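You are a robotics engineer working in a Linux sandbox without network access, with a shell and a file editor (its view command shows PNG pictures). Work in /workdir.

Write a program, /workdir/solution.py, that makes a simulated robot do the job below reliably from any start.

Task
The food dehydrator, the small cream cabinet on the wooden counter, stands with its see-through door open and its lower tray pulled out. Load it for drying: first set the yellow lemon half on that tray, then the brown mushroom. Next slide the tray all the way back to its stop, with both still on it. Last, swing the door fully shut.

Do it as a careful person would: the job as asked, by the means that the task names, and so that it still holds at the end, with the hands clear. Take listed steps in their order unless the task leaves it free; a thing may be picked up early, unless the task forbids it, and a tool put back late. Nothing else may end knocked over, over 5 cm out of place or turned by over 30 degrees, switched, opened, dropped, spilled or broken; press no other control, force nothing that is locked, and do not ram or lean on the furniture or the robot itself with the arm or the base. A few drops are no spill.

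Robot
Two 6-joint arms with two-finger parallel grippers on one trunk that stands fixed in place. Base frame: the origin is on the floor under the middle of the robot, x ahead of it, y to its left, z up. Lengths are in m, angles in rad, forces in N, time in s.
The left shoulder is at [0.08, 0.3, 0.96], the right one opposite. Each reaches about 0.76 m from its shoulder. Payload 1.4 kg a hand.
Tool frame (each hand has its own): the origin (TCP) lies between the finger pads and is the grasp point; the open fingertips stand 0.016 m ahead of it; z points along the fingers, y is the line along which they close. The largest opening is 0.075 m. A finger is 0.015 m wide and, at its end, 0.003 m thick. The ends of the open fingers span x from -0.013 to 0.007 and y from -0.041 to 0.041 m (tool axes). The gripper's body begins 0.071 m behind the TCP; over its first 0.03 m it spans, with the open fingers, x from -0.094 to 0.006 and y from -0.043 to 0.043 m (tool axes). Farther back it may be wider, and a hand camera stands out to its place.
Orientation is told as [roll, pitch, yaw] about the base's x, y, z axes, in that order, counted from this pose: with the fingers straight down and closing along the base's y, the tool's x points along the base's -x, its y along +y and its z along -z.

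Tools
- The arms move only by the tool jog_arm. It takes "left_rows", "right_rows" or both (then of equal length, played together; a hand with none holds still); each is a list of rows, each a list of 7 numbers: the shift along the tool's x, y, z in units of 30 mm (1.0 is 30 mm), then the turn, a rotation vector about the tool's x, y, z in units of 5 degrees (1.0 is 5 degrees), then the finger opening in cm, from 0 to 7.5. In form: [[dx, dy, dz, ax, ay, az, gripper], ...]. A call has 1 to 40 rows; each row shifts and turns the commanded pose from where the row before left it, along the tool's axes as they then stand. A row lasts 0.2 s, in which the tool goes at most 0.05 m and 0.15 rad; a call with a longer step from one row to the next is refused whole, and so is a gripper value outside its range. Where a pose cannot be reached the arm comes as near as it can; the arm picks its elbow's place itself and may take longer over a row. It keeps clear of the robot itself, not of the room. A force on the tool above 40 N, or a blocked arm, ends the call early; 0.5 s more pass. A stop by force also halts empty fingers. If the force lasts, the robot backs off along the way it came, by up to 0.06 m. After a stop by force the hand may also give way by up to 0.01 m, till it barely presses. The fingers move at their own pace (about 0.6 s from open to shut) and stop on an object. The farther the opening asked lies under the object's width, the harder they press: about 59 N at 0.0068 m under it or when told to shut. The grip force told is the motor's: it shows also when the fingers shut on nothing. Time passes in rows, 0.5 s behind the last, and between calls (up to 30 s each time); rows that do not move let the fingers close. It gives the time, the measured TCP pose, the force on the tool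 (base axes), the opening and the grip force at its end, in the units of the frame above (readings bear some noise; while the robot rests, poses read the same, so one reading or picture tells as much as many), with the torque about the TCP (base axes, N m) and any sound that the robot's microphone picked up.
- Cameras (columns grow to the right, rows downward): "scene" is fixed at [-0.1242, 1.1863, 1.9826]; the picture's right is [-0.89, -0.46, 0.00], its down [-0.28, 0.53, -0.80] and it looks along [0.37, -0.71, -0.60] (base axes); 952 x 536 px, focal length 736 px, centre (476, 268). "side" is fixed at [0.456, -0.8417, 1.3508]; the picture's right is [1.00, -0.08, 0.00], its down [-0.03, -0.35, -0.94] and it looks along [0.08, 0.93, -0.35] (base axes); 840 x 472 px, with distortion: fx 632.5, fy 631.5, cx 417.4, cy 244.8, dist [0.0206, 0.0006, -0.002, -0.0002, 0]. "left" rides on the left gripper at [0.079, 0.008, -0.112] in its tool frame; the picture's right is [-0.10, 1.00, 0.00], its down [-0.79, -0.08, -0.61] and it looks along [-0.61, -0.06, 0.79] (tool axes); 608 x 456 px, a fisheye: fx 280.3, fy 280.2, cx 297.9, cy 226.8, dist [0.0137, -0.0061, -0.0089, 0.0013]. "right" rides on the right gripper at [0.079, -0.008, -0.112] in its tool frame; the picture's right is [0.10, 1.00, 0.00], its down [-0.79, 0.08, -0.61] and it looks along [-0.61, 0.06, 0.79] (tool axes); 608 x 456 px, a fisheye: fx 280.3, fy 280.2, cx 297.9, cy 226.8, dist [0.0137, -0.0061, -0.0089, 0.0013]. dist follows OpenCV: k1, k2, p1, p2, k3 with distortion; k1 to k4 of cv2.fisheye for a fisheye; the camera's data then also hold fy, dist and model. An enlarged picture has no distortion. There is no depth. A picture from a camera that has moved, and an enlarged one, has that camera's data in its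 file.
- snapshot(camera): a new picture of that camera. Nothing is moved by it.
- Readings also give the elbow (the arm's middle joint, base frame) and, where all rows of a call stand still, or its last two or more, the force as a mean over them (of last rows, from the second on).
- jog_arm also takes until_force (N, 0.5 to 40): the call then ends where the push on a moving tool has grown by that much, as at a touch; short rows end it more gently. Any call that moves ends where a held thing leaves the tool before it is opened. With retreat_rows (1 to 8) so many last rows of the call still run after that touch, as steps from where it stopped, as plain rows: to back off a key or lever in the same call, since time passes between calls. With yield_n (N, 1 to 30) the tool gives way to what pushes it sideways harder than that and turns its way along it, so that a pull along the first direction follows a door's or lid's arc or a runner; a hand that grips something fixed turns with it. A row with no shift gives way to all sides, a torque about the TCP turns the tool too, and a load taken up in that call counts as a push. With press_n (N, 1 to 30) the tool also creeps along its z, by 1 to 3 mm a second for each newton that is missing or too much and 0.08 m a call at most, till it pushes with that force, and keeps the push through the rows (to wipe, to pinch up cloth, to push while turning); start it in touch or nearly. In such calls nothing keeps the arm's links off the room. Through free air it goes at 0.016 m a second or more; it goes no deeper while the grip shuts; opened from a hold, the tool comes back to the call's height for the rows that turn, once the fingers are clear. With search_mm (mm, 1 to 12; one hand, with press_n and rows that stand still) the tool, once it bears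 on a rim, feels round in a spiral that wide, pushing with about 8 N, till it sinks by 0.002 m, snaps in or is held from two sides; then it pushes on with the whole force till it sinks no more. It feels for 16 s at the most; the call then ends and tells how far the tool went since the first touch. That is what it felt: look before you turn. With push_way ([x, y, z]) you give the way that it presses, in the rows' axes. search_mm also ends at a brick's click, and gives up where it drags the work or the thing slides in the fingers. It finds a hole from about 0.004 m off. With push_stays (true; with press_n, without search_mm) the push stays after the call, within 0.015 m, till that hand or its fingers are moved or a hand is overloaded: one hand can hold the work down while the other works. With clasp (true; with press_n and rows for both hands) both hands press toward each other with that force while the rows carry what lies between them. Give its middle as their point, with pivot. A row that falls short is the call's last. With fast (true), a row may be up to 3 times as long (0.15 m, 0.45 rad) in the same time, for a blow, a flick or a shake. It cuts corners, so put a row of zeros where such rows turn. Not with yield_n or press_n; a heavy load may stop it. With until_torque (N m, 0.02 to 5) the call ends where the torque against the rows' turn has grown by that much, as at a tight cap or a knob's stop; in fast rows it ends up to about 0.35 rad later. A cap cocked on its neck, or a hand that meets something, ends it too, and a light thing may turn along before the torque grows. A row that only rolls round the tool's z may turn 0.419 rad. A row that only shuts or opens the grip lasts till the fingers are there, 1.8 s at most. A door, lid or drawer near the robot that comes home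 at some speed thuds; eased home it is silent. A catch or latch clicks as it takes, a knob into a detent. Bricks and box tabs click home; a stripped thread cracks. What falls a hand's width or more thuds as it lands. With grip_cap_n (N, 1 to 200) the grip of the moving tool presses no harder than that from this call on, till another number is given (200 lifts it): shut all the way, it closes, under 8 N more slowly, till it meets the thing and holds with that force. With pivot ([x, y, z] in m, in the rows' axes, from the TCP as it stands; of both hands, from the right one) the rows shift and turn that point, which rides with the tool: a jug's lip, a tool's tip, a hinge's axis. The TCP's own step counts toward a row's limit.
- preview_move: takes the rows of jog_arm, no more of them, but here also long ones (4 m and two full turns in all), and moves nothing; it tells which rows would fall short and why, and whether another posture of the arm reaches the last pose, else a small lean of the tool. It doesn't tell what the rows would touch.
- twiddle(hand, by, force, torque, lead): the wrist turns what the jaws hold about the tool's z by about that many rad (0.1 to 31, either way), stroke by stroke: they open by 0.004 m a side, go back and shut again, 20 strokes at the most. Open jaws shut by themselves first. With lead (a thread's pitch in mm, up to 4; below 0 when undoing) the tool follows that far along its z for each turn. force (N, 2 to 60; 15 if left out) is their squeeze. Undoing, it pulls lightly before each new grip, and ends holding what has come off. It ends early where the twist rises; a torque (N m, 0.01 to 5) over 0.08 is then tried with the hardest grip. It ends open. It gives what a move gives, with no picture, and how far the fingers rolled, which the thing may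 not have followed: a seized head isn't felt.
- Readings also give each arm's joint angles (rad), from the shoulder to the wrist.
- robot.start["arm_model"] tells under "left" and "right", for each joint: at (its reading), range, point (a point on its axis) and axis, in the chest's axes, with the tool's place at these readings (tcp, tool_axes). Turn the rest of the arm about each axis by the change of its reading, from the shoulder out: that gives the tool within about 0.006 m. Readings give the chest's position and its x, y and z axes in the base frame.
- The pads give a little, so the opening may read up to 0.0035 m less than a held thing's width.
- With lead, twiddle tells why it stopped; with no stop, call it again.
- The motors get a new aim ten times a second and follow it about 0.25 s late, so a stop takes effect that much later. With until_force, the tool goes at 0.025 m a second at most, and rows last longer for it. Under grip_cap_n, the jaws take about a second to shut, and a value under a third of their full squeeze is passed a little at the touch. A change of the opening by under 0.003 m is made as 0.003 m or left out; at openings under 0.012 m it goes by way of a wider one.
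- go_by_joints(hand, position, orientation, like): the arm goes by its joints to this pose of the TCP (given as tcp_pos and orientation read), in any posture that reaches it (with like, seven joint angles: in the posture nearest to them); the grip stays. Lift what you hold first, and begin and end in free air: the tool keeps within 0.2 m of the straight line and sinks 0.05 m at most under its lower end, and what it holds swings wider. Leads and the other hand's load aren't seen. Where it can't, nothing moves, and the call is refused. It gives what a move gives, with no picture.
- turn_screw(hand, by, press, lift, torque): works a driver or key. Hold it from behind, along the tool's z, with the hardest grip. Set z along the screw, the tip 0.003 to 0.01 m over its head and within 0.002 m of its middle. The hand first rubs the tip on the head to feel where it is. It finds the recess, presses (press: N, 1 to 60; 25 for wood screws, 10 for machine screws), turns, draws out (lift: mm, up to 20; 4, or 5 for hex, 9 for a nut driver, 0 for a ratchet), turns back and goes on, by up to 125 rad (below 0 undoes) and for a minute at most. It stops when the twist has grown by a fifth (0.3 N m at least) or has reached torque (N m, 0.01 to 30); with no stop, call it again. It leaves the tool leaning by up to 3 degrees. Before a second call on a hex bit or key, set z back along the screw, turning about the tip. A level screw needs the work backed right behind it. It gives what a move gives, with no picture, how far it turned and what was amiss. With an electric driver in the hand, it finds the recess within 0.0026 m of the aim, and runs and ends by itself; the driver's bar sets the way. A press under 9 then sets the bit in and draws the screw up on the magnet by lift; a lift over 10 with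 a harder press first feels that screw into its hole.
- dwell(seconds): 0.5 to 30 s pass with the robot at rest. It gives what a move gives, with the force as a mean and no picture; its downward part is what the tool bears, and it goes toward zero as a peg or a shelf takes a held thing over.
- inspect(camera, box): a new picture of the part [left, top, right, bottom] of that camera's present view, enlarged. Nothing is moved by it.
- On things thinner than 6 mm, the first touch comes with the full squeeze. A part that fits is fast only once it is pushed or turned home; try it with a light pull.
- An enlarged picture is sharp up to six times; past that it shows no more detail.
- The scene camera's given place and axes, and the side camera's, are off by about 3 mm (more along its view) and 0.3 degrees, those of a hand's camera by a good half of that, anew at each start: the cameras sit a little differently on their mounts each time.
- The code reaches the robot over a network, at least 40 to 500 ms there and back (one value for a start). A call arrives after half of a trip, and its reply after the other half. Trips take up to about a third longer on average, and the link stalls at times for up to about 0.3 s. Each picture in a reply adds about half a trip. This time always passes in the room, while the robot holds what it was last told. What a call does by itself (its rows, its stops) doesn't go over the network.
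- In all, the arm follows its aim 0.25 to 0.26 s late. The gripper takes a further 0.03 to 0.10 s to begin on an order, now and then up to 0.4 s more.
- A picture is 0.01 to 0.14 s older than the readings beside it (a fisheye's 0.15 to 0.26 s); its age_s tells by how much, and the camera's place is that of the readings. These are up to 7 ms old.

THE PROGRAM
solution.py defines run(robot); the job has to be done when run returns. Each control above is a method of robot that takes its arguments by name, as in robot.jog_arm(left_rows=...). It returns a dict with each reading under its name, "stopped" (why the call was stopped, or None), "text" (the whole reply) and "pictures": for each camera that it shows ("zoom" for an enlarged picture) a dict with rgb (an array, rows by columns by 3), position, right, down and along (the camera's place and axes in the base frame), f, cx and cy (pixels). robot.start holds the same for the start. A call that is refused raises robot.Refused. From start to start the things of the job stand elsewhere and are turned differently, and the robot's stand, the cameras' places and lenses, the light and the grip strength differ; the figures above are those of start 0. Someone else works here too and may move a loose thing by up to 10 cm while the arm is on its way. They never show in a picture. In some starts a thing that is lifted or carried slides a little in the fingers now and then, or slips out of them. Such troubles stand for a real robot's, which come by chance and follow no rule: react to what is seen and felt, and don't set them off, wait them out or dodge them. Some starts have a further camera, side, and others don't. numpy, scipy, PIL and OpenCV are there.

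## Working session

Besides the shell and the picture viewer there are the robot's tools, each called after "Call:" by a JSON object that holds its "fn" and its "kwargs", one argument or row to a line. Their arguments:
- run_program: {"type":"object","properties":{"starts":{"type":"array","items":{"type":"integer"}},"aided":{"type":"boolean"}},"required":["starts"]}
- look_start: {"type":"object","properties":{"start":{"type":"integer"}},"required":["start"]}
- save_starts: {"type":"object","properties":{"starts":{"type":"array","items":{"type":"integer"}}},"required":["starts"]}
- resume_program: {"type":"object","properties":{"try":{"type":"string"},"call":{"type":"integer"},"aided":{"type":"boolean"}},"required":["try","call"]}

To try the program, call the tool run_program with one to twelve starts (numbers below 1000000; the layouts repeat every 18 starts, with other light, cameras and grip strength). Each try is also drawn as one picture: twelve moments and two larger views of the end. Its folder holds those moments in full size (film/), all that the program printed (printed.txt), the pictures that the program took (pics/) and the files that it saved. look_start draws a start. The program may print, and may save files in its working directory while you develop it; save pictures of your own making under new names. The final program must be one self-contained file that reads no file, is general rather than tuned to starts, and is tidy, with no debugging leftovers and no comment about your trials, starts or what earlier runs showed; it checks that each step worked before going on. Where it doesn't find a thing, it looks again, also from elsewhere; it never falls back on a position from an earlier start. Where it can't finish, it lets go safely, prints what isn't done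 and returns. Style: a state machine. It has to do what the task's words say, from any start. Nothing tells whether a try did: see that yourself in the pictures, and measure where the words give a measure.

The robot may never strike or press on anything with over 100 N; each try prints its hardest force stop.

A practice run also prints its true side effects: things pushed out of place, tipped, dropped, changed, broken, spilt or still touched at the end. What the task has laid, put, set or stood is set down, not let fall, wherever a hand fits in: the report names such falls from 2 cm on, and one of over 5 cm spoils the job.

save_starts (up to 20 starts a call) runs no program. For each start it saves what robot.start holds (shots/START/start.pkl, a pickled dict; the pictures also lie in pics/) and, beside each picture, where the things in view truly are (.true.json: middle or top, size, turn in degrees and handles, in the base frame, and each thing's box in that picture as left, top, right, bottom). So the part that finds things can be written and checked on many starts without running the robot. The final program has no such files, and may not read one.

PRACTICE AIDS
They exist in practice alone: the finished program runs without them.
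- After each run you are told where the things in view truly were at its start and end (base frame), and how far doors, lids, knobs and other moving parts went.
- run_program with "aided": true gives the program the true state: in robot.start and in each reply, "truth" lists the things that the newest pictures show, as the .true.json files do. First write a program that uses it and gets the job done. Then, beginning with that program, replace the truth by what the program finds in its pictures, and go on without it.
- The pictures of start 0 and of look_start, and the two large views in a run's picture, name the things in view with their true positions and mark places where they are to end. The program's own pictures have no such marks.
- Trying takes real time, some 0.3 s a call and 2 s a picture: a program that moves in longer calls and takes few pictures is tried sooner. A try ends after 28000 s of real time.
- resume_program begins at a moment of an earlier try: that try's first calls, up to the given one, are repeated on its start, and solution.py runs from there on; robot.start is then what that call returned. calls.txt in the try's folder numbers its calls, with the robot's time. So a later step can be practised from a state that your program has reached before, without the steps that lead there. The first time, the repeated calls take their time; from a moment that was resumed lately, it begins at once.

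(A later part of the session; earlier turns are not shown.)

```bash
cd /workdir/dev; ls; wc -l src/*; cat src/40_things.py
```

```text
_sol.py
a.png
base.py
cam.py
ed.py
ed1.py
fin.py
fitdims.py
lib.py
m_scene0.png
m_scene1.png
m_scene2.png
m_side0.png
m_side1.png
m_side2.png
mk.sh
mont.py
rep.sh
replay.py
smoke.py
src
src_v1
summ.py
t1.py
t_cab.py
t_col.py
t_col2.py
t_grasp.py
t_hand.py
t_hyst.py
t_lag.py
t_lag2.py
t_lay.py
t_plan.py
t_plan2.py
t_prof.py
t_push.py
t_room.py
t_sag.py
t_shut.py
t_spot.py
t_spot2.py
t_spot3.py
t_spot4.py
t_swing.py
t_swing2.py
t_take.py
t_things.py
t_tray.py
x_dev.py
x_hyst.py
x_touch.py
  178 src/00_head.py
  100 src/10_arm.py
  144 src/20_view.py
  207 src/30_cabinet.py
  247 src/40_things.py
  177 src/50_control.py
  276 src/60_plan.py
  345 src/80_job.py
 1674 total


# ------------------------------------------------------------------ finding loose things

def above(value, limit, softness):
    return 0.5 + 0.5 * np.tanh((value - limit) / softness)


def looks_like_lemon(brightness, warmth, redness):
    return above(-redness, 0.11, 0.04) * above(warmth, -0.25, 0.1) * above(brightness, -1.3, 0.2)


def looks_like_mushroom(brightness, warmth, redness):
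    return (above(redness, 0.028, 0.014) * above(-redness, -0.15, 0.03)
            * above(warmth, -0.36, 0.07) * above(-warmth, -0.16, 0.07) * above(brightness, -1.4, 0.2))


def looks_like_metal(brightness, warmth, redness):
    return above(-warmth, 0.3, 0.1) * above(warmth, -0.95, 0.1) * above(brightness, -0.9, 0.2)


@dataclass(frozen=True, eq=False)
class Kind:
    """A round thing: its (radius, height) profile and a test of its colour against the counter's."""
    name: str
    profile: np.ndarray
    looks_like: Callable
    stand: float = 0.0              # radius of what it stands on
    tumbles: tuple = ()             # the slants at which it may come to lie after a fall
    grip_height: float = 0.0        # the fingers take it this high over its base ...
    pads: np.ndarray = None         # ... with one of these points of the tool, the surest first, ...
    squeeze: float = 0.0            # ... with this force (N), ...
    pinch: float = 0.0              # ... closing no farther than to this opening
    may_lean: float = 0.0           # it still comes to stand when let go at this slant

    @property
    def radius(self):
        return self.profile[:, 0].max()

    @property
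    def width(self):
        return 2 * self.radius

    @property
    def release(self):
        return min(self.width + 0.016, WIDE_OPEN)

    @property
    def height(self):
        return self.profile[:, 1].max()

    @property
    def middle(self):
        return (self.profile[:, 1].min() + self.height) / 2

    def depth(self, axis):
        """How far the thing reaches below its middle when its axis points this way."""
        rise = axis[..., 2:]
        hull = np.vstack([[self.stand, 0.0], self.profile])
        return np.max(np.sqrt(np.maximum(1 - rise ** 2, 0)) * hull[:, 0] - rise * (hull[:, 1] - self.middle), -1)

    def outline(self, middle, axis, eye, count):
        """Points round the thing's silhouette, and the tangents there."""
        sight = middle - eye
        distance = np.linalg.norm(sight, axis=-1)[..., None, None]
        ahead = unit(sight)[..., None, :]
        side = unit(np.cross(ahead, axis))
        angle = ((np.arange(count) + 0.5) * 2 * np.pi / count)[:, None]
        outward = np.cos(angle) * side + np.sin(angle) * np.cross(side, ahead)
        normal = unit(outward - self.radius / distance * ahead)
        rise = normal @ axis
        level = normal - rise[..., None] * axis
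        support = np.stack([np.linalg.norm(level, axis=-1), rise], -1) @ self.profile.T
        rim = self.profile[np.argmax(support, -1)] - [0, self.middle]
        return middle[..., None, :] + rim[..., :1] * unit(level) + rim[..., 1:] * axis, np.cross(ahead, outward)


@dataclass(frozen=True, eq=False)
class Food:
    """A thing of this kind where it was seen."""
    kind: Kind
    middle: np.ndarray
    axis: np.ndarray

    @classmethod
    def resting(cls, kind, spot, axis=UP):
        return cls(kind, spot + kind.depth(axis) * UP, axis)

    @property
    def foot(self):
        return self.middle - self.kind.depth(self.axis) * UP

    def bulk(self):
        return Post(self.foot, self.kind.radius + 0.001, self.kind.depth(self.axis) + self.kind.depth(-self.axis))


def rounded(*corners):
    """A profile through these (radius, height) corners, given in mm, with its corners eased."""
    points = np.array(corners) / 1000
    cuts = np.stack([0.75 * points[:-1] + 0.25 * points[1:], 0.25 * points[:-1] + 0.75 * points[1:]], 1)
    return np.vstack([points[0], cuts.reshape(-1, 2), points[-1]])


LEMON = Kind("lemon half",
             rounded((27.4, 0), (27.2, 5), (25.9, 10), (23.6, 14.7), (19.8, 19.5), (11.5, 24.5), (4.8, 28.3), (1, 29.3)),
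             looks_like_lemon, stand=0.027, tumbles=(np.radians(155),),
             grip_height=0.0075, pads=np.array([[0.0, 0.0, 0.009]]),
             squeeze=4.5, pinch=0.050, may_lean=np.radians(18))
MUSHROOM = Kind("mushroom",
                rounded((19.3, 15), (21.2, 16), (23.4, 20), (24.2, 25), (23.4, 30), (21, 35), (16, 39.5), (1, 44.5)),
                looks_like_mushroom, stand=0.009, tumbles=tuple(np.radians([45, 81, 170])),
                grip_height=0.025, pads=np.array([[-0.003, 0.0, 0.0], [-0.003, 0.0, 0.006]]),
                squeeze=1.8, pinch=0.0445, may_lean=np.radians(6))
CAN_RADIUS, CAN_HEIGHT = 0.0265, 0.088
CAN_LID = Kind("lid", np.array([[0.022, 0.0]]), looks_like_metal)


def wood_colour(view, cabinet):
    """The counter's colour in this picture, from the stretch before and beside the cabinet."""
    uv = view.project(places(cabinet.origin, cabinet.axes, (-0.2, 0.2, 0.008), (-0.7, 0.2, 0.008)))
    colours = view.colour[view.index(uv[view.shows(uv)])]
    colours = colours[(colours[:, 1] > 0.3) & (np.abs(colours[:, 2]) < 0.1)]
    return np.median(colours, 0) if len(colours) > 30 else np.array([4.9, 0.67, 0.0])


def places(middle, axes, *spans):
    """A grid of places about a point; each span is (from, to, step) along one of the axes."""
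    grid = combinations(*(np.arange(low, high + 1e-6, step) for low, high, step in spans))
    return middle + np.stack(grid, 1) @ axes.T[:len(spans)]


def thing_scores(view, wood, kind, middles, axis, solids):
    """For each place: how well the thing's colour and outline fit there, and how much of it is in sight."""
    points, tangents = kind.outline(middles, axis, view.eye, 16)
    middle = points.mean(1, keepdims=True)
    inner = np.concatenate([middle + 0.75 * (points - middle), middle + 0.35 * (points[:, ::2] - middle)], 1)
    outer = middle + 1.35 * (points - middle)

    def sample(where):
        uv = view.project(where)
        seen = view.shows(uv)
        for solid in solids:
            seen &= ~solid.hides(view.eye, where)
        return uv, seen

    def mean(values, seen):
        return np.sum(values * seen, 1) / np.maximum(seen.sum(1), 3)

    def likeness(uv):
        return kind.looks_like(*np.moveaxis(view.colour[view.index(uv)] - wood, -1, 0))

    uv, in_sight = sample(inner)
    inside = mean(likeness(uv), in_sight)
    uv, seen = sample(outer)
    outside = mean(likeness(uv), seen)
    uv, seen = sample(points)
    reach = int(np.clip(view.size_of(0.003, middles.mean(0)), 2, 5))
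    edges = mean(view.edge_score(uv, image_normals(view, points, tangents)[1], reach), seen)
    return 0.65 * inside - 0.35 * outside + 0.5 * edges * np.sqrt(inside), in_sight.mean(1)


def can_scores(view, wood, feet, solids):
    """A can shows a metal lid over an upright wall that is neither bare wood nor metal."""
    lid, in_sight = thing_scores(view, wood, CAN_LID, feet + CAN_HEIGHT * UP, UP, solids)
    heights = np.linspace(0.012, 0.075, 8)[:, None, None]
    sideways = unit(np.cross(feet - view.eye, UP))[:, None, None] * np.array([-1, 1])[:, None] * CAN_RADIUS
    walls = (feet[:, None, None] + heights * UP + sideways).reshape(len(feet), -1, 3)
    uv, normal = image_normals(view, walls, UP)
    wall = mean_edge_score(view, uv, normal, int(np.clip(view.size_of(0.003, feet.mean(0)), 2, 5)))
    front = feet[:, None] + heights[:5, 0] * UP - CAN_RADIUS * unit((feet - view.eye) * [1, 1, 0])[:, None]
    label = above((view.colour[view.index(view.project(front))] - wood)[..., 1], -0.42, 0.1).mean(1)
    return (0.6 * lid + 0.7 * wall * np.sqrt(np.maximum(lid, 0))) * (0.4 + 0.6 * label), in_sight


def pooled(results):
    """One score for each place from the scores of several pictures."""
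    score, in_sight = (np.array(column) for column in zip(*results))
    return np.sum(score * in_sight, 0) / (np.sum(in_sight, 0) + 0.15)


def peaks(points, score, apart, least):
    """The points with the best scores over `least`, none of them nearer to another than `apart`."""
    score, found = score.copy(), []
    while score.max() > least:
        found.append(points[np.argmax(score)])
        score[np.linalg.norm(points - found[-1], axis=1) < apart] = least
    return found


def fit_food(views, food, spread, solids=()):
    """Fit the food's outline; returns it at its new place, and the share of the outline that was found."""
    def shape_of(now):
        shapes = []
        for view in views:
            points, tangents = food.kind.outline(food.middle + now, food.axis, view.eye, 60)
            seen = ~np.any([np.zeros(60, bool)] + [solid.hides(view.eye, points) for solid in solids], 0)
            shapes.append((lambda x, p=points[seen]: p + x - now, tangents[seen]))
        return shapes

    x, _, share = fit_edges(shape_of, views, np.diag(spread), (7, 5, 3, 2, 2))
    return replace(food, middle=food.middle + x), share


def find_food(views, cabinet, kind, cans):
    """The thing where it likeliest lies, on the counter or on the tray, and its score."""
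    inset = 0.02
    spots = np.vstack([
        places(cabinet.origin, cabinet.axes, (-COUNTER_AHEAD, 0.16, 0.007), (-0.72, 0.14, 0.007)),
        places(cabinet.point([cabinet.tray_front, 0, TRAY_MESH]), cabinet.axes,
               (inset, TRAY_DEPTH - inset, 0.007), (inset - TRAY_HALF_WIDTH, TRAY_HALF_WIDTH - inset, 0.007))])
    plate = cabinet.tray()[0]
    solids = cabinet.shell() + [replace(plate, high=(*plate.high[:2], TRAY_MESH)), cabinet.tray(upper=True)[0]]
    woods = [wood_colour(view, cabinet) for view in views]

    def scores(where, axis):
        middles = where + kind.depth(axis) * UP
        score = pooled([thing_scores(view, wood, kind, middles, axis, solids) for view, wood in zip(views, woods)])
        return score - 0.2 * np.any([can.distance(middles) < 0.01 for can in cans], 0)

    score = scores(spots, UP)
    spots = np.vstack([places(spot, cabinet.axes, *[(-0.012, 0.012, 0.003)] * 2)
                       for spot in peaks(spots, score, 0.03, score.max() - 0.15)[:5]])
    axes = [UP] + [np.cos(slant) * UP + np.sin(slant) * heading(yaw)
                   for slant in kind.tumbles for yaw in np.radians(np.arange(0, 360, 30))]
    table = np.array([scores(spots, axis) - (0 if axis is UP else 0.04) for axis in axes])
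    lie, spot = np.unravel_index(np.argmax(table), table.shape)
    food, _ = fit_food(views, Food.resting(kind, spots[spot], axes[lie]), [0.005, 0.005, 0.001], solids)
    return food, table.max()


def find_cans(views, cabinet):
    feet = places(cabinet.origin, cabinet.axes, (-COUNTER_AHEAD, 0.1, 0.006), (-0.75, -0.16, 0.006))
    score = pooled([can_scores(view, wood_colour(view, cabinet), feet, cabinet.shell()) for view in views])
    return [Post(foot, CAN_RADIUS, CAN_HEIGHT) for foot in peaks(feet, score, 2 * CAN_RADIUS, 0.45)]


def spot_food(view, cabinet, food):
    """Where a hand picture shows the food; None if it isn't near where it is expected."""
    ahead = unit(food.middle - view.eye)
    side = unit(np.cross(ahead, UP))
    middles = places(food.middle, np.stack([ahead, side, np.cross(side, ahead)], 1),
                     (-0.02, 0.02, 0.005), (-0.021, 0.021, 0.003), (-0.015, 0.015, 0.003))
    score = pooled([thing_scores(view, wood_colour(view, cabinet), food.kind, middles, food.axis, [])])
    best = np.argmax(score - 4 * np.linalg.norm(middles - food.middle, axis=1))
    found, share = fit_food([view], replace(food, middle=middles[best]), [0.004] * 3)
    sure = score[best] > 0.5 and share > 0.68 if food.axis[2] > 0.9 else score[best] > 0.25 and share > 0.45
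    return found if sure else None
```

```bash
cd /workdir; ls runs/023_start119 runs/023_start119/pics; cat runs/023_start119/dev.txt; cat runs/023_start119/calls.txt; cat dev/lib.py; cat dev/x_dev.py
```

```text
runs/023_start119:
calls.txt
dev.txt
film
film.png
pics
printed.txt
solution.py

runs/023_start119/pics:
000_left.json
000_left.png
000_right.json
000_right.png
000_scene.json
000_scene.png
000_side.json
000_side.png
001_scene.json
001_scene.png
002_side.json
002_side.png
003_zoom.json
003_zoom.png
004_zoom.json
004_zoom.png
007_right.json
007_right.png
008_zoom.json
008_zoom.png
009_zoom.json
009_zoom.png
locate t=0.0 mt None
    find_door #4 108.0 true None
survey t=0.0 mt None
    follow #5 r at [-301.2 -260.6  170.3] [10.3 42. ] miss [-1.2 -0.6  0.3] F [1.1 0.4 1.7] w 74.9 f 0.0
    sight_cabinet #6 share 0.87 shift [-7.6 -6.4 -7.1] turn [-0.2  3.1 -0. ]
    find_tray #8 160 true None
    find_cans #8 [[-123.0, -258.0], [-129.0, -342.0], [-117.0, -654.0], [-57.0, -708.0], [-63.0, -372.0]]
1 0.1 s snapshot
2 0.3 s snapshot
3 3.5 s inspect
4 3.6 s inspect
5 9.9 s jog_arm
6 10.0 s snapshot
7 11.0 s inspect
8 11.2 s inspect
import glob, json, pickle, sys, os, time
_src=''.join(open(f).read() for f in sorted(glob.glob('/workdir/dev/src/[0-8]*.py')))
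open('/workdir/dev/_sol.py','w').write(_src)
sys.path.insert(0,'/workdir/dev')
from _sol import *
import _sol
np.set_printoptions(precision=4,suppress=True,linewidth=200)
def load(s):
    st=pickle.load(open(f'/workdir/shots/{s}/start.pkl','rb')); th={}
    for f in glob.glob(f'/workdir/shots/{s}/pics/*.true.json'):
        for t in json.load(open(f))['things']: th[t['name']]=t
    return st,th
def true_cab(th):
    return Cabinet(np.array(th['dehydrator door']['pivot'])-HINGE,0.0,0.16,np.radians(108))
def pose_of(r,h): return np.array(r[h+'_tcp_pos']), Rotation.from_euler('xyz',r[h+'_orientation']).as_matrix()@FINGERS_DOWN
def canvas(v,s=1):
    im=v.picture['rgb'][:,:,::-1].copy(); im[v.blocked>0]=im[v.blocked>0]//2+np.array([60,0,0],np.uint8)
    return cv2.resize(im,None,fx=s,fy=s,interpolation=cv2.INTER_CUBIC)
def dots(im,uv,col=(0,0,255),s=1,r=1):
    for u,w in np.reshape(uv,(-1,2)):
        if abs(u)<5000 and abs(w)<5000: cv2.circle(im,(int(((u+.5)*s-.5)*8),int(((w+.5)*s-.5)*8)),int(r*8),col,-1,cv2.LINE_AA,3)
def mont(ims,n,path='/workdir/dev/a.png'):
    h=max(i.shape[0] for i in ims);w=max(i.shape[1] for i in ims)
    ims=[cv2.copyMakeBorder(i,0,h-i.shape[0],0,w-i.shape[1],0) for i in ims]
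    while len(ims)%n: ims.append(np.zeros_like(ims[0]))
    cv2.imwrite(path,np.vstack([np.hstack(ims[i:i+n]) for i in range(0,len(ims),n)]))
def fixed_view(st,c):
    v=View(st['pictures'][c])
    for h in('left','right'):
        v.block(*Kinematics(st,h).balls(*pose_of(st,h),0.075),0.012)
    return v
def getlog(run):
    d=glob.glob(f'/workdir/runs/{int(run):03d}_start*') if str(run).isdigit() else [f'/workdir/runs/{run}']
    L=pickle.load(open(d[0]+'/log.pkl','rb'))
    files=sorted(glob.glob(d[0]+'/pics/*.png'))
    for n,k,r in L:
        for c,p in (r.get('pictures') or {}).items():
            f=next(f for f in files if f.endswith('_'+c+'.png')); files.remove(f); p['rgb']=cv2.imread(f)[:,:,::-1].copy()
    return L
def ik(K,tcp,axes):
    at=K.solve(tcp,axes); outward=np.cross(at.sideways,UP); fu=lambda v:np.arctan2(v@outward,v[2])
    a=fu(at.elbow-at.shoulder); b=fu(at.knuckle-at.elbow)-a+ELBOW_STRAIGHT; c=fu(at.wrist-at.knuckle)-a-b
    return np.array([np.arctan2(outward[1],outward[0]),a,b,(c+np.pi)%(2*np.pi)-np.pi,np.pi/2-np.arcsin(axes[:,2]@at.sideways),-np.arctan2(axes[:,1]@at.across,axes[:,0]@at.across)])
def cases(pat,fn):
    out=[]
    for f in sorted(glob.glob(f'/workdir/runs/{pat}/cases.pkl')):
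        for c in pickle.load(open(f,'rb')):
            if c['fn']!=fn: continue
            c['run']=f.split('/')[-2]; c['cab']=Cabinet(**c['cab']); out.append(c)
    return out
def views_of(c):
    vs=[]
    for p in c['views']:
        v=View({**p['pic'],'rgb':cv2.imdecode(p['pic']['rgb'],-1)}); v.blocked=cv2.imdecode(p['blocked'],-1); vs.append(v)
    return vs
def true_food(c,kind):
    t=c['truth'].get(kind.name); h=c['truth'].get('dehydrator door')
    return Food(kind,c['cab'].point(np.array(t['centre'])+[0,0,kind.middle-kind.height/2]-(np.array(h['pivot'])-HINGE)),UP)
def kind_of(c): return LEMON if c['kind'].startswith('lemon') else MUSHROOM
def crop(im,uv,r,s=1):
    u,v=(np.array(uv)*s).astype(int); r=int(r*s); im=cv2.copyMakeBorder(im,2*r,2*r,2*r,2*r,0); u=np.clip(u,-r,im.shape[1]-3*r-1); v=np.clip(v,-r,im.shape[0]-3*r-1); return im[v+r:v+3*r,u+r:u+3*r]


# ---- dev harness
import pickle, time as _time, traceback
_LOG=[]; _OUT=open('dev.txt','w'); _TRUTH={}; _RD={}
def _say(*a): print(*a,file=_OUT,flush=True)
np.set_printoptions(precision=1,suppress=True,linewidth=220)
_MODEL={'arm_model': {'left': {'at': [0.00384, 0.13736, 0.0, 2.06455, 0.93445, 1.56434, -0.00559], 'range': [[-2.58309, 3.01942], [-1.53589, 2.05949], [0.0, 0.0], [0.03491, 3.05433], [-1.53589, 1.53589], [0.03491, 3.10669], [-2.05949, 2.05949]], 'point': [[0.06, 0.3, -0.0409], [0.08, 0.2999, 0.0], [0.08, 0.2999, 0.0], [0.1161, 0.2998, 0.2615], [0.3493, 0.2988, 0.1654], [0.3892, 0.2987, 0.0916], [0.3499, 0.2986, 0.0561]], 'axis': [[0.0, 0.0, -1.0], [0.0039, 1.0, 0.0], [0.0, 0.0, 0.0], [0.0039, 1.0, 0.0], [0.0039, 1.0, 0.0], [1.0, -0.0039, 0.0053], [-0.0053, 0.0064, 1.0]], 'slides': [False, False, False, False, False, False, False], 'tcp': [0.3066, 0.2982, -0.0751], 'tool_axes': [[-0.9999, 0.0095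, -0.0054], [0.0095, 0.9999, -0.0064], [0.0053, -0.0064, -1.0]]}, 'right': {'at': [-0.00436, 0.46792, 0.0, 1.62874, 1.04737, 1.56835, -0.00559], 'range': [[-2.58309, 3.01942], [-1.53589, 2.05949], [0.0, 0.0], [0.03491, 3.05433], [-1.53589, 1.53589], [0.03491, 3.10669], [-2.05949, 2.05949]], 'point': [[0.06, -0.3, -0.0409], [0.08, -0.3001, 0.0], [0.08, -0.3001, 0.0], [0.1991, -0.3006, 0.2356], [0.4411, -0.3017, 0.1645], [0.4804, -0.3019, 0.0904], [0.4408, -0.3016, 0.0552]], 'axis': [[0.0, 0.0, 1.0], [0.0044, 1.0, 0.0], [0.0, 0.0, 0.0], [0.0044, 1.0, 0.0], [0.0044, 1.0, 0.0], [-1.0, 0.0044, 0.0025], [-0.0025, 0.0024, -1.0]], 'slides': [False, False, False, False, False, False, False], 'tcp': [0.3965, -0.3013, -0.0757], 'tool_axes': [[-1.0, -0.0011, 0.0025], [-0.0011, 1.0, 0.0024], [-0.0025, 0.0024, -1.0]]}}, 'chest position': [-0.0, 0.0, 0.96]}
def _pack(r):
    r=dict(r)
    if r.get('pictures'): r['pictures']={k:{**p,'rgb':None} for k,p in r['pictures'].items()}
    return r
class _Rec:
    def __init__(s,r):
        s.r=r; s.start=r.start; s.Refused=r.Refused
        if 'arm_model' not in s.start:
            s.start={**r.dwell(seconds=0.5),**_MODEL,'pictures':{'scene':None,'side':None}}
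            try: r.snapshot(camera='side')
            except r.Refused: del s.start['pictures']['side']
            _LOG.append(('start',{},{**s.start,'pictures':{}})); s.note(s.start); return
        _LOG.append(('start',{},_pack(r.start))); s.note(r.start)
    def note(s,r):
        for t in r.get('truth') or []: _TRUTH[t['name']]=t
        _RD.update(r)
    def __getattr__(s,n):
        def f(**k):
            r=getattr(s.r,n)(**k); _LOG.append((n,k,_pack(r))); s.note(r)
            if n=='jog_arm':
                odd={a:b for a,b in r.items() if not any(w in a for w in('tcp_pos','orientation','wrist_','grip','joint','elbow','chest','time','text','pictures','truth','mean force')) and b}
                if odd: _say('    !',len(_LOG)-1,odd)
            return r
        return f
def _mm(p): return (np.asarray(p)*1000).round(1)
def _wrap(owner,name,show):
    f=owner[name] if isinstance(owner,dict) else getattr(owner,name)
    def g(*a,**k):
        r=f(*a,**k); _say('   ',name,f'#{len(_LOG)-1}',show(r,*a,**k)); return r
    if isinstance(owner,dict): owner[name]=g
    else: setattr(owner,name,g)
def _tr(kind):
    t=_TRUTH.get(kind.name); h=_TRUTH.get('dehydrator door')
    if not t or not h: return ''
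    return f"true {_mm(np.array(t['centre'])-(np.array(h['pivot'])-HINGE))} tilt {t.get('tilt')}"
def _fd(f): return None if f is None else f"{_loc(f.middle-(f.kind.middle-f.kind.height/2)*f.axis)} tilt {np.degrees(np.arccos(np.clip(f.axis[2],-1,1))):.0f}"
def _ang(R): return np.degrees([np.arctan2(R[1,2],R[0,2]),np.arccos(-R[2,2])]).round(1)
_J=[None]
def _loc(p): return _mm(_J[0].cabinet.local(p)) if _J[0].cabinet else _mm(p)
G=globals()
_CASES=[]
def _pv(v): return {'pic':{**v.picture,'rgb':cv2.imencode('.png',v.picture['rgb'])[1]},'blocked':cv2.imencode('.png',v.blocked)[1]}
def _keep(name):
    f=G[name]
    def g(v,c,*a,**kw):
        more=dict(kind=a[0].kind.name,middle=a[0].middle,axis=a[0].axis) if name=='spot_food' else {}
        _CASES.append(dict(fn=name,n=len(_LOG)-1,views=[_pv(x) for x in (v if isinstance(v,list) else [v])],cab=vars(c),truth=dict(_TRUTH),held=_J[0].load is not None,pose=_J[0].right.pose(),width=_J[0].right.width,**more))
        return f(v,c,*a,**kw)
    G[name]=g
_sight0=Arm.sight
def _sight(a,view,cab,*x,**k):
    before=a.pose(); cov=a.covariance; r=_sight0(a,view,cab,*x,**k)
    _CASES.append(dict(fn='sight',n=len(_LOG)-1,views=[_pv(view)],cab=vars(cab),hand=a.hand,base=a.kinematics.base,reading=a.reading(),before=before,cov=cov,pose=a.pose(),ok=r,held=_J[0].load is not None,truth=dict(_TRUTH),drag=a.drag.copy(),width=a.width))
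    return r
Arm.sight=_sight
_keep('spot_food'); _keep('find_tray'); _keep('find_door')
_wrap(G,'find_food',lambda r,v,c,k,*a:f'{k.name} {_fd(r[0])} score {r[1]:.2f} {_tr(k)}')
_wrap(G,'spot_food',lambda r,v,c,f:f'{f.kind.name} {_fd(r)} {"" if r is None else _mm(r.middle-f.middle)} {_tr(f.kind)}')
_wrap(G,'find_cans',lambda r,v,c,*a:[_mm(c.local(p.foot))[:2].round().tolist() for p in r])
_wrap(G,'sight_cabinet',lambda r,v,tcp,c,e,*a:f'share {r[2]:.2f} shift {_mm((e@r[0][:-1])[3:])} turn {np.degrees((e@r[0][:-1])[:3])}')
_wrap(G,'find_door',lambda r,*a,**k:f'{np.degrees(r.door_angle):.1f} true {_TRUTH.get("dehydrator door",{}).get("now")}')
_wrap(G,'find_tray',lambda r,*a,**k:f'{1000*r.tray_out:.0f} true {_TRUTH.get("lower dehydrator tray",{}).get("now")}')
_wrap(Arm,'follow',lambda r,a,P,st,*x,**k:f'{a.hand[0]} at {_loc(a.pose()[0])} {_ang(a.pose()[1])} miss {_mm(a.pose()[0]-P[-1][0])} F {a.force} w {a.width*1000:.1f} f {a.readings[a.hand+"_gripper_force"]}')
_wrap(Arm,'press',lambda r,a,*x:f'reached {r*1000:.1f}')
_wrap(Arm,'close_to',lambda r,a,o,f:f'{o*1000:.1f} w {a.width*1000:.1f} f {a.readings[a.hand+"_gripper_force"]}')
_wrap(Arm,'shut',lambda r,a,o,**k:f'{a.hand[0]} {o} w {a.width*1000:.1f} f {a.readings[a.hand+"_gripper_force"]}')
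def run(robot):
    rec=_Rec(robot); job=Job(rec); _J[0]=job
    import inspect as _i
    src=[n for n in vars(Job) if callable(getattr(Job,n))]
    for n in src[src.index('locate'):]:
        if len(_i.signature(getattr(Job,n)).parameters)>1: continue
        def mk(n,f):
            def g():
                _say(n,f't={_RD.get("time")}','mt',_TRUTH.get('mushroom',{}).get('tilt'), *([f'grasp {_ang(job.grasp.axes)} app {_mm(job.grasp.approach)} merit {job.grasp.merit*1000:.0f}'] if n=='close_in' else []),*([f'spot {_loc(job.placing.spot)} {_ang(job.placing.axes)} merit {job.placing.merit*1000:.0f} held {_mm(job.load.middle)}'] if n=='set_down' else []))
                try: return f()
                except Blocked as e: _say('   BLOCKED',e); raise
            return g
        setattr(job,n,mk(n,getattr(job,n)))
    try: job.run()
    except Exception: _say(traceback.format_exc()); print('CRASH')
    finally:
        _say('end',_RD.get('time'))
        pickle.dump(_CASES,open('cases.pkl','wb'))
        if type(robot).__name__!='Replay': pickle.dump(_LOG,open('log.pkl','wb'))
```

```bash
cd /workdir/dev; cat src/00_head.py src/10_arm.py src/20_view.py
```

```text
"""Load the food dehydrator: lemon half, then mushroom, on the lower tray; tray in; door shut.

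The fixed cameras find the cabinet, the food and what stands in the way. The motors' readings
miss the hand's true pose by millimetres and degrees, so every grasp, set-down and push is
aimed with the hand's own camera. The job itself is the state machine in class Job.

Cabinet frame: the origin is on the counter under the middle of the cabinet's front face,
X points into the cabinet, Y to the left as seen from the front, Z up. Lengths are in m.
"""
from collections import Counter
from contextlib import suppress
from dataclasses import dataclass, replace
from itertools import product
from typing import Callable, NamedTuple

import cv2
import numpy as np
from scipy.linalg import block_diag
from scipy.spatial.transform import Rotation

# ------------------------------------------------------------------ sizes of things

COUNTER_HEIGHT = 0.90
COUNTER_AHEAD, COUNTER_BESIDE = 0.225, 0.225    # its top runs on this far before the cabinet and left of its middle
CABINET_DEPTH, CABINET_HALF_WIDTH, CABINET_HEIGHT = 0.26, 0.14, 0.26
CABINET_WALL, CAVITY_TOP = 0.01, 0.19
TRAY_DEPTH, TRAY_HALF_WIDTH = 0.212, 0.124
TRAY_BOTTOM, TRAY_MESH, TRAY_RIM = 0.040, 0.043, 0.050
TRAY_HOME = 0.024                   # X of a tray's front rim when it is at its stop
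TRAY_TRAVEL = 0.17
TRAY_SPACING = 0.075                # the upper tray lies this much higher
TAB_DEPTH, TAB_HALF_WIDTH, TAB_BOTTOM = 0.02, 0.03, 0.045
HINGE = np.array([-0.007, 0.138, 0.0])
DOOR_WIDTH, DOOR_TOP, DOOR_HALF_THICKNESS = 0.276, 0.195, 0.003
DOOR_WIDEST = np.radians(110)
HANDLE_RADIUS, HANDLE_STANDOFF = 0.254, 0.036

UP = np.array([0.0, 0.0, 1.0])
RANDOM = np.random.default_rng(0)


# ------------------------------------------------------------------ geometry

FINGERS_DOWN = np.diag([-1.0, 1.0, -1.0])


def unit(v):
    return v / (np.linalg.norm(v, axis=-1, keepdims=True) + 1e-12)


def turn(rotvec):
    return Rotation.from_rotvec(rotvec).as_matrix()


def rotvec(matrix):
    return Rotation.from_matrix(matrix).as_rotvec()


def combinations(*values):
    return [grid.ravel() for grid in np.meshgrid(*values, indexing="ij")]


def heading(yaw):
    yaw = np.asarray(yaw, float)
    return np.stack([np.cos(yaw), np.sin(yaw), np.zeros_like(yaw)], -1)


def tool_axes(yaw, tilt, roll=0.0):
    """Tool axes with the fingers raised by `tilt` from straight down toward the heading `yaw`."""
    yaw, tilt, roll = np.broadcast_arrays(yaw, tilt, roll)
    angles = np.stack([yaw, -tilt, -roll], -1).reshape(-1, 3)
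    axes = Rotation.from_euler("ZYZ", angles).as_matrix() @ FINGERS_DOWN
    return axes.reshape(yaw.shape + (3, 3))


@dataclass(frozen=True)
class Box:
    """A box from `low` to `high` in a frame that stands at `origin`, turned by `yaw`."""
    origin: np.ndarray
    yaw: float
    low: tuple
    high: tuple

    def local(self, points):
        return (points - self.origin) @ turn(UP * self.yaw)

    def distance(self, points):
        p = self.local(points)
        out = np.maximum(np.array(self.low) - p, p - np.array(self.high))
        return np.linalg.norm(np.maximum(out, 0), axis=-1) + np.minimum(out.max(-1), 0)

    def hides(self, eye, points):
        """Whether the box lies between the eye and each of the points."""
        start = self.local(eye)
        way = self.local(points) - start + 1e-12
        a = (np.array(self.low) + 5e-4 - start) / way
        b = (np.array(self.high) - 5e-4 - start) / way
        enter, leave = np.minimum(a, b).max(-1), np.maximum(a, b).min(-1)
        return (enter < leave) & (enter < 1) & (leave > 0)


@dataclass(frozen=True)
class Post:
    """An upright cylinder that stands at `foot`."""
    foot: np.ndarray
    radius: float
    height: float

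    def distance(self, points):
        p = points - self.foot
        side = np.hypot(p[..., 0], p[..., 1]) - self.radius
        end = np.maximum(p[..., 2] - self.height, -p[..., 2])
        return np.hypot(np.maximum(side, 0), np.maximum(end, 0)) + np.minimum(np.maximum(side, end), 0)


@dataclass(frozen=True)
class Balls:
    centres: np.ndarray
    radii: np.ndarray

    def distance(self, points):
        squares = np.sum(points ** 2, -1)[..., None] - 2 * points @ self.centres.T + np.sum(self.centres ** 2, -1)
        return (np.sqrt(np.maximum(squares, 0)) - self.radii).min(-1)


@dataclass(frozen=True)
class Cabinet:
    """Where the dehydrator stands, how far its lower tray is out and its door is open."""
    origin: np.ndarray
    yaw: float = 0.0
    tray_out: float = TRAY_TRAVEL
    door_angle: float = DOOR_WIDEST

    @property
    def axes(self):
        return turn(UP * self.yaw)

    @property
    def tray_front(self):
        return TRAY_HOME - self.tray_out

    def point(self, local):
        return self.origin + np.asarray(local) @ self.axes.T

    def local(self, points):
        return (points - self.origin) @ self.axes

    def box(self, low, high):
        return Box(self.origin, self.yaw, low, high)

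    def shell(self):
        d, w, t = CABINET_DEPTH, CABINET_HALF_WIDTH, CABINET_WALL
        return [self.box((0, -w, CAVITY_TOP), (d, w, CABINET_HEIGHT)),
                self.box((0, -w, 0), (d, t - w, CAVITY_TOP + t)),
                self.box((0, w - t, 0), (d, w, CAVITY_TOP + t)),
                self.box((d - t, -w, 0), (d, w, CAVITY_TOP + t))]

    def tray(self, upper=False):
        """The tray's plate and its tab."""
        x, z = (TRAY_HOME, TRAY_SPACING) if upper else (self.tray_front, 0.0)
        return [self.box((x, -TRAY_HALF_WIDTH, z + TRAY_BOTTOM), (x + TRAY_DEPTH, TRAY_HALF_WIDTH, z + TRAY_RIM)),
                self.box((x - TAB_DEPTH, -TAB_HALF_WIDTH, z + TAB_BOTTOM), (x, TAB_HALF_WIDTH, z + TRAY_RIM))]

    def door(self):
        """The pane and its handle, in a frame whose -Y runs along the door and -X out of it."""
        hinge, yaw, t = self.point(HINGE), self.yaw - self.door_angle, DOOR_HALF_THICKNESS
        return [Box(hinge, yaw, (-t, -DOOR_WIDTH, 0.003), (t, 0, DOOR_TOP)),
                Box(hinge, yaw, (-HANDLE_STANDOFF, -HANDLE_RADIUS - 0.006, 0.055), (0, 0.006 - HANDLE_RADIUS, 0.145))]

    def dial(self):
        return self.box((-0.024, -0.11, 0.21), (0, -0.07, 0.25))

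    def counter(self, piled=0.0):
        return self.box((-COUNTER_AHEAD, -2.0, -1.0), (0.5, COUNTER_BESIDE, piled))

    def off_limits(self):
        """The room past the counter's end, where other furniture stands."""
        return [self.box((-0.25, 0.35, -1.0), (0.5, 2.0, -0.03)), self.box((-0.17, 0.40, -0.03), (0.5, 2.0, 0.22))]


# ------------------------------------------------------------------ the arm's reach and bulk

SHOULDER_OFFSET, UPPER_ARM, FOREARM, WRIST_LINK = 0.02, 0.264, 0.2522, 0.0741
ELBOW_STRAIGHT = 0.2402             # the elbow's reading with the arm stretched
WRIST_IN_TOOL = np.array([-0.0443, 0.0, -0.166])
CAMERA_IN_TOOL = np.array([0.079, 0.0, -0.112])
WIDE_OPEN = 0.075

# Balls (x, y, z, radius) in the tool frame; a finger's y counts from its inner face.
FINGER_BALLS = np.array([
    [0.002, 0.002, 0.013, 0.003], [-0.008, 0.002, 0.013, 0.003],
    [0.003, 0.003, 0.000, 0.004], [-0.011, 0.003, 0.000, 0.004],
    [0.003, 0.006, -0.017, 0.006], [-0.017, 0.005, -0.017, 0.006],
    [0.003, 0.010, -0.036, 0.010], [-0.027, 0.008, -0.036, 0.009],
    [0.002, 0.018, -0.058, 0.013], [-0.025, 0.016, -0.058, 0.013],
    [-0.050, 0.008, -0.060, 0.010], [-0.075, 0.005, -0.063, 0.009]])
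BODY_BALLS = np.array(
    [[x, y, -0.083, 0.014] for x in (-0.082, -0.056, -0.03, -0.005) for y in (-0.032, 0.0, 0.032)]
    + [[-0.044, 0.0, z, 0.031] for z in (-0.115, -0.14, -0.165, -0.19)])
CAMERA_BALLS = np.array([[x, 0.0, -0.123, 0.007] for x in (0.0, 0.02, 0.04, 0.06)]
                        + [[0.085, y, -0.120, 0.0125] for y in (-0.007, 0.007)])


def finger_balls(opening):
    one = FINGER_BALLS + [0, opening / 2, 0, 0]
    return np.vstack([one, one * [1, -1, 1, 1]])


def tip_corners(opening):
    return np.array([[x, y * (opening / 2 + 0.003), 0.016] for x in (-0.013, 0.007) for y in (-1, 1)])


class Posture(NamedTuple):
    spare: np.ndarray               # reach in hand (m); below 0 where the pose can't be taken
    shoulder: np.ndarray
    elbow: np.ndarray
    knuckle: np.ndarray
    wrist: np.ndarray
    sideways: np.ndarray            # axis of the shoulder, elbow and knuckle
    across: np.ndarray              # axis of the wrist's swing


class Kinematics:
    """Closed-form reach of one arm, for many tool poses at once."""

    def __init__(self, start, hand):
        model = start["arm_model"][hand]
        chest = np.array(start["chest position"])
        points = np.array(model["point"])
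        self.base = chest + [points[0, 0], points[0, 1], points[1, 2]]
        self.limits = np.array(model["range"])[[1, 3, 4, 5, 6]]

    def solve(self, tcp, axes):
        wrist = tcp + axes @ WRIST_IN_TOOL
        outward = unit((wrist - self.base) * [1, 1, 0])
        sideways = np.cross(UP, outward)
        x, y, z = axes[..., 0], axes[..., 1], axes[..., 2]
        swing = np.sum(z * sideways, -1)
        link = unit(z - swing[..., None] * sideways)
        across = np.cross(sideways, link)
        knuckle = wrist - WRIST_LINK * link
        shoulder = self.base + SHOULDER_OFFSET * outward
        length = np.linalg.norm(knuckle - shoulder, axis=-1)

        def inner(a, b, c):
            return np.arccos(np.clip((a * a + b * b - c * c) / (2 * a * b), -1, 1))

        def from_upright(v):
            return np.arctan2(np.sum(v * outward, -1), v[..., 2])

        lean = from_upright(knuckle - shoulder) - inner(UPPER_ARM, length, FOREARM)
        bend = np.pi - inner(UPPER_ARM, FOREARM, length) + ELBOW_STRAIGHT
        pitch = (from_upright(link) - lean - bend + np.pi) % (2 * np.pi) - np.pi
        roll = np.arctan2(np.sum(y * across, -1), np.sum(x * across, -1))
        joints = np.stack([lean, bend, pitch, np.pi / 2 + np.arcsin(np.clip(swing, -1, 1)), roll], -1)
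        room = np.minimum(joints - self.limits[:, 0], self.limits[:, 1] - joints).min(-1)
        spare = np.minimum(UPPER_ARM + FOREARM - length, 0.15 * room)
        elbow = shoulder + UPPER_ARM * (np.sin(lean)[..., None] * outward + np.cos(lean)[..., None] * UP)
        return Posture(spare, shoulder, elbow, knuckle, wrist, sideways, across)

    def balls(self, tcp, axes, opening):
        """Centres and radii of the balls that stand for the fingers, the hand and the arm, in that order."""
        hand = np.vstack([finger_balls(opening), BODY_BALLS, CAMERA_BALLS])
        at = self.solve(tcp, axes)
        links = [at.wrist - 0.072 * at.across, at.knuckle, at.elbow]
        links += [at.elbow + k * (at.knuckle - at.elbow) for k in (0.2, 0.4, 0.6, 0.8)]
        links += [at.shoulder + k * (at.elbow - at.shoulder) for k in (0.2, 0.5, 0.8)]
        placed = tcp[..., None, :] + hand[:, :3] @ np.swapaxes(axes, -1, -2)
        return (np.concatenate([placed, np.stack(links, -2)], -2),
                np.concatenate([hand[:, 3], [0.042, 0.045, 0.06] + [0.05] * 7]))

    def effect(self, tcp, axes):
        """How small errors of the six joints and of the arm's stand turn (rows 0-2) and shift the tool."""
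        at = self.solve(tcp, axes)
        joints = [(UP, self.base), (at.sideways, at.shoulder), (at.sideways, at.elbow),
                  (at.sideways, at.knuckle), (at.across, at.wrist), (axes[:, 2], at.wrist)]
        columns = [np.concatenate([axis, np.cross(axis, tcp - point)]) for axis, point in joints]
        return np.hstack([np.array(columns).T, np.eye(6)[:, 3:]])


# ------------------------------------------------------------------ pictures

FIXED_CAMERAS = ("scene", "side")
EDGE_DIRECTIONS = 8


class View:
    """One picture with its camera.

    `colour` holds brightness, warmth and redness as logarithms, so that shade changes only the
    first; `blocked` marks the pixels that show the robot itself.
    """

    def __init__(self, picture):
        self.picture = picture
        self.eye = np.array(picture["position"], float)
        self.axes = np.stack([picture["right"], picture["down"], picture["along"]], 1).astype(float)
        self.focal = np.array([picture["f"], picture.get("fy", picture["f"])], float)
        self.centre = np.array([picture["cx"], picture["cy"]], float) - 0.5
        self.model = picture.get("model")
        self.height, self.width = picture["rgb"].shape[:2]
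        self.blocked = np.zeros((self.height, self.width), np.uint8)
        light = np.log(cv2.GaussianBlur(picture["rgb"].astype(np.float32), (0, 0), 0.9) + 8.0)
        red, green, blue = cv2.split(light)
        self.colour = cv2.merge([(red + green + blue) / 3, red - blue, red - green - (red - blue) / 3])
        weighted = self.colour * np.float32([1.0, 1.0, 3.0])
        self.slope = [cv2.Sobel(weighted, cv2.CV_32F, dx, 1 - dx, ksize=3, scale=1 / 8) for dx in (1, 0)]
        self.maps = {}
        if self.model == "fisheye":
            v, u = np.mgrid[:self.height, :self.width]
            self.blocked[np.hypot(u - self.centre[0], v - self.centre[1]) > 1.1 * self.focal[0]] = 1

    def pixels(self, local):
        """Pixel positions of points given in the camera's own axes."""
        x, y, z = local[..., 0], local[..., 1], local[..., 2]
        k = self.picture.get("dist")
        if self.model == "fisheye":
            r = np.hypot(x, y) + 1e-12
            t = np.arctan2(r, z)
            q = np.minimum(t * t, 2.0)
            scale = t * (1 + q * (k[0] + q * (k[1] + q * (k[2] + q * k[3])))) / r
            a, b = x * scale, y * scale
        else:
            z = np.maximum(z, 1e-3)
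            a, b = x / z, y / z
            if self.model == "radial":
                q = np.minimum(a * a + b * b, 2.0)
                scale = 1 + q * (k[0] + q * (k[1] + q * k[4]))
                a, b = (a * scale + 2 * k[2] * a * b + k[3] * (q + 2 * a * a),
                        b * scale + 2 * k[3] * a * b + k[2] * (q + 2 * b * b))
        return np.stack([a, b], -1) * self.focal + self.centre

    def project(self, points):
        return self.pixels((points - self.eye) @ self.axes)

    def size_of(self, length, point):
        """How many pixels a length takes up at this point."""
        offset = point - self.eye
        depth = np.linalg.norm(offset, axis=-1) if self.model == "fisheye" else offset @ self.axes[:, 2]
        return self.focal[0] * length / np.maximum(depth, 1e-3)

    def index(self, uv):
        u = np.clip(np.rint(uv[..., 0]), 0, self.width - 1).astype(int)
        v = np.clip(np.rint(uv[..., 1]), 0, self.height - 1).astype(int)
        return v, u

    def shows(self, uv):
        inside = (uv[..., 0] > 2) & (uv[..., 0] < self.width - 3) & (uv[..., 1] > 2) & (uv[..., 1] < self.height - 3)
        return inside & (self.blocked[self.index(uv)] == 0)

    def block(self, centres, radii, margin):
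        """Mark what the balls cover in the picture."""
        for centre, radius in zip(centres, radii):
            if (centre - self.eye) @ self.axes[:, 2] > radius:
                u, v = np.clip(self.project(centre), -1e4, 1e4)
                cv2.circle(self.blocked, (int(u), int(v)), int(self.size_of(radius + margin, centre)), 1, -1)

    def contrast(self, uv, normal):
        """The change of colour per pixel across an edge with this normal."""
        if uv.size == 0:
            return np.zeros(uv.shape[:-1])
        dx, dy = (cv2.remap(slope, uv.astype(np.float32), None, cv2.INTER_LINEAR) for slope in self.slope)
        return np.linalg.norm(dx * normal[..., :1] + dy * normal[..., 1:], axis=-1)

    def edge_maps(self, reach):
        """For each direction, how surely an edge runs that way within about `reach` pixels."""
        if reach not in self.maps:
            if 0 not in self.maps:
                self.maps[0] = [self.thin_edges(k * np.pi / EDGE_DIRECTIONS) for k in range(EDGE_DIRECTIONS)]
            disc = cv2.getStructuringElement(cv2.MORPH_ELLIPSE, (2 * int(reach / 2 + 0.5) + 1,) * 2)
            self.maps[reach] = np.stack([cv2.GaussianBlur(cv2.dilate(m, disc), (0, 0), reach / 2)
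                                         for m in self.maps[0]])
        return self.maps[reach]

    def thin_edges(self, angle):
        c, s = float(np.cos(angle)), float(np.sin(angle))
        across = np.linalg.norm(self.slope[0] * c + self.slope[1] * s, axis=-1)
        along = np.linalg.norm(self.slope[1] * c - self.slope[0] * s, axis=-1)
        strength = np.maximum(across - 1.5 * along - 0.004, 0)
        return (strength / (strength + 0.025) * (1 - self.blocked)).astype(np.float32)

    def edge_score(self, uv, normal, reach):
        direction = np.rint(np.arctan2(normal[..., 1], normal[..., 0]) * EDGE_DIRECTIONS / np.pi)
        return self.edge_maps(reach)[(direction.astype(int) % EDGE_DIRECTIONS, *self.index(uv))]

    def nearest_edges(self, uv, normal, reach):
        """Along each normal: the offset (pixels) of the likeliest edge, and how clear it is."""
        steps = np.arange(-np.ceil(reach) - 1, np.ceil(reach) + 1.1, 0.5)
        line = uv[:, None] + steps[:, None] * normal[:, None]
        profile = self.contrast(line, normal[:, None])
        before, here, after = profile[:, :-2], profile[:, 1:-1], profile[:, 2:]
        clear = np.where((here >= before) & (here > after), here / (here + 0.04), 0) * self.shows(line[:, 1:-1])
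        best = np.argmax(clear * np.exp(-0.5 * (steps[1:-1] / reach) ** 2), 1)
        pick = np.arange(len(uv)), best
        bend = np.minimum(before[pick] - 2 * here[pick] + after[pick], -1e-9)
        return steps[1:-1][best] + 0.25 * np.clip((before[pick] - after[pick]) / bend, -1, 1), clear[pick]


def image_normals(view, points, tangents):
    uv = view.project(points)
    way = unit(view.project(points + 1e-3 * tangents) - uv)
    return uv, np.stack([way[..., 1], -way[..., 0]], -1)


def moved(picture, twist, position):
    """The same picture, with its camera turned by the matrix `twist` and put at `position`."""
    return {**picture, "position": position, **{name: twist @ picture[name] for name in ("right", "down", "along")}}


def hand_view(picture, tcp, axes, opening):
    """A hand camera's picture, with the gripper marked."""
    view = View(picture)
    g = opening / 2
    finger = np.array([[0.008, g - 0.001, 0.017], [-0.014, g - 0.001, 0.017], [0.008, g + 0.005, 0.017],
                       [0.008, g + 0.028, -0.057], [0.008, g - 0.001, -0.07], [0.008, g + 0.028, -0.068],
                       [-0.05, g - 0.001, -0.05], [-0.085, g + 0.012, -0.06]])
    body = np.array([[x, y, z] for x in (-0.094, 0.008) for y in (-0.052, 0.052) for z in (-0.06, -0.2)])
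    for corners in (finger, finger * [1, -1, 1], body):
        uv = view.project(tcp + corners @ axes.T)
        cv2.fillConvexPoly(view.blocked, cv2.convexHull(np.rint(uv).astype(np.int32)), 1)
    view.blocked = cv2.dilate(view.blocked, np.ones((7, 7), np.uint8))
    return view
```

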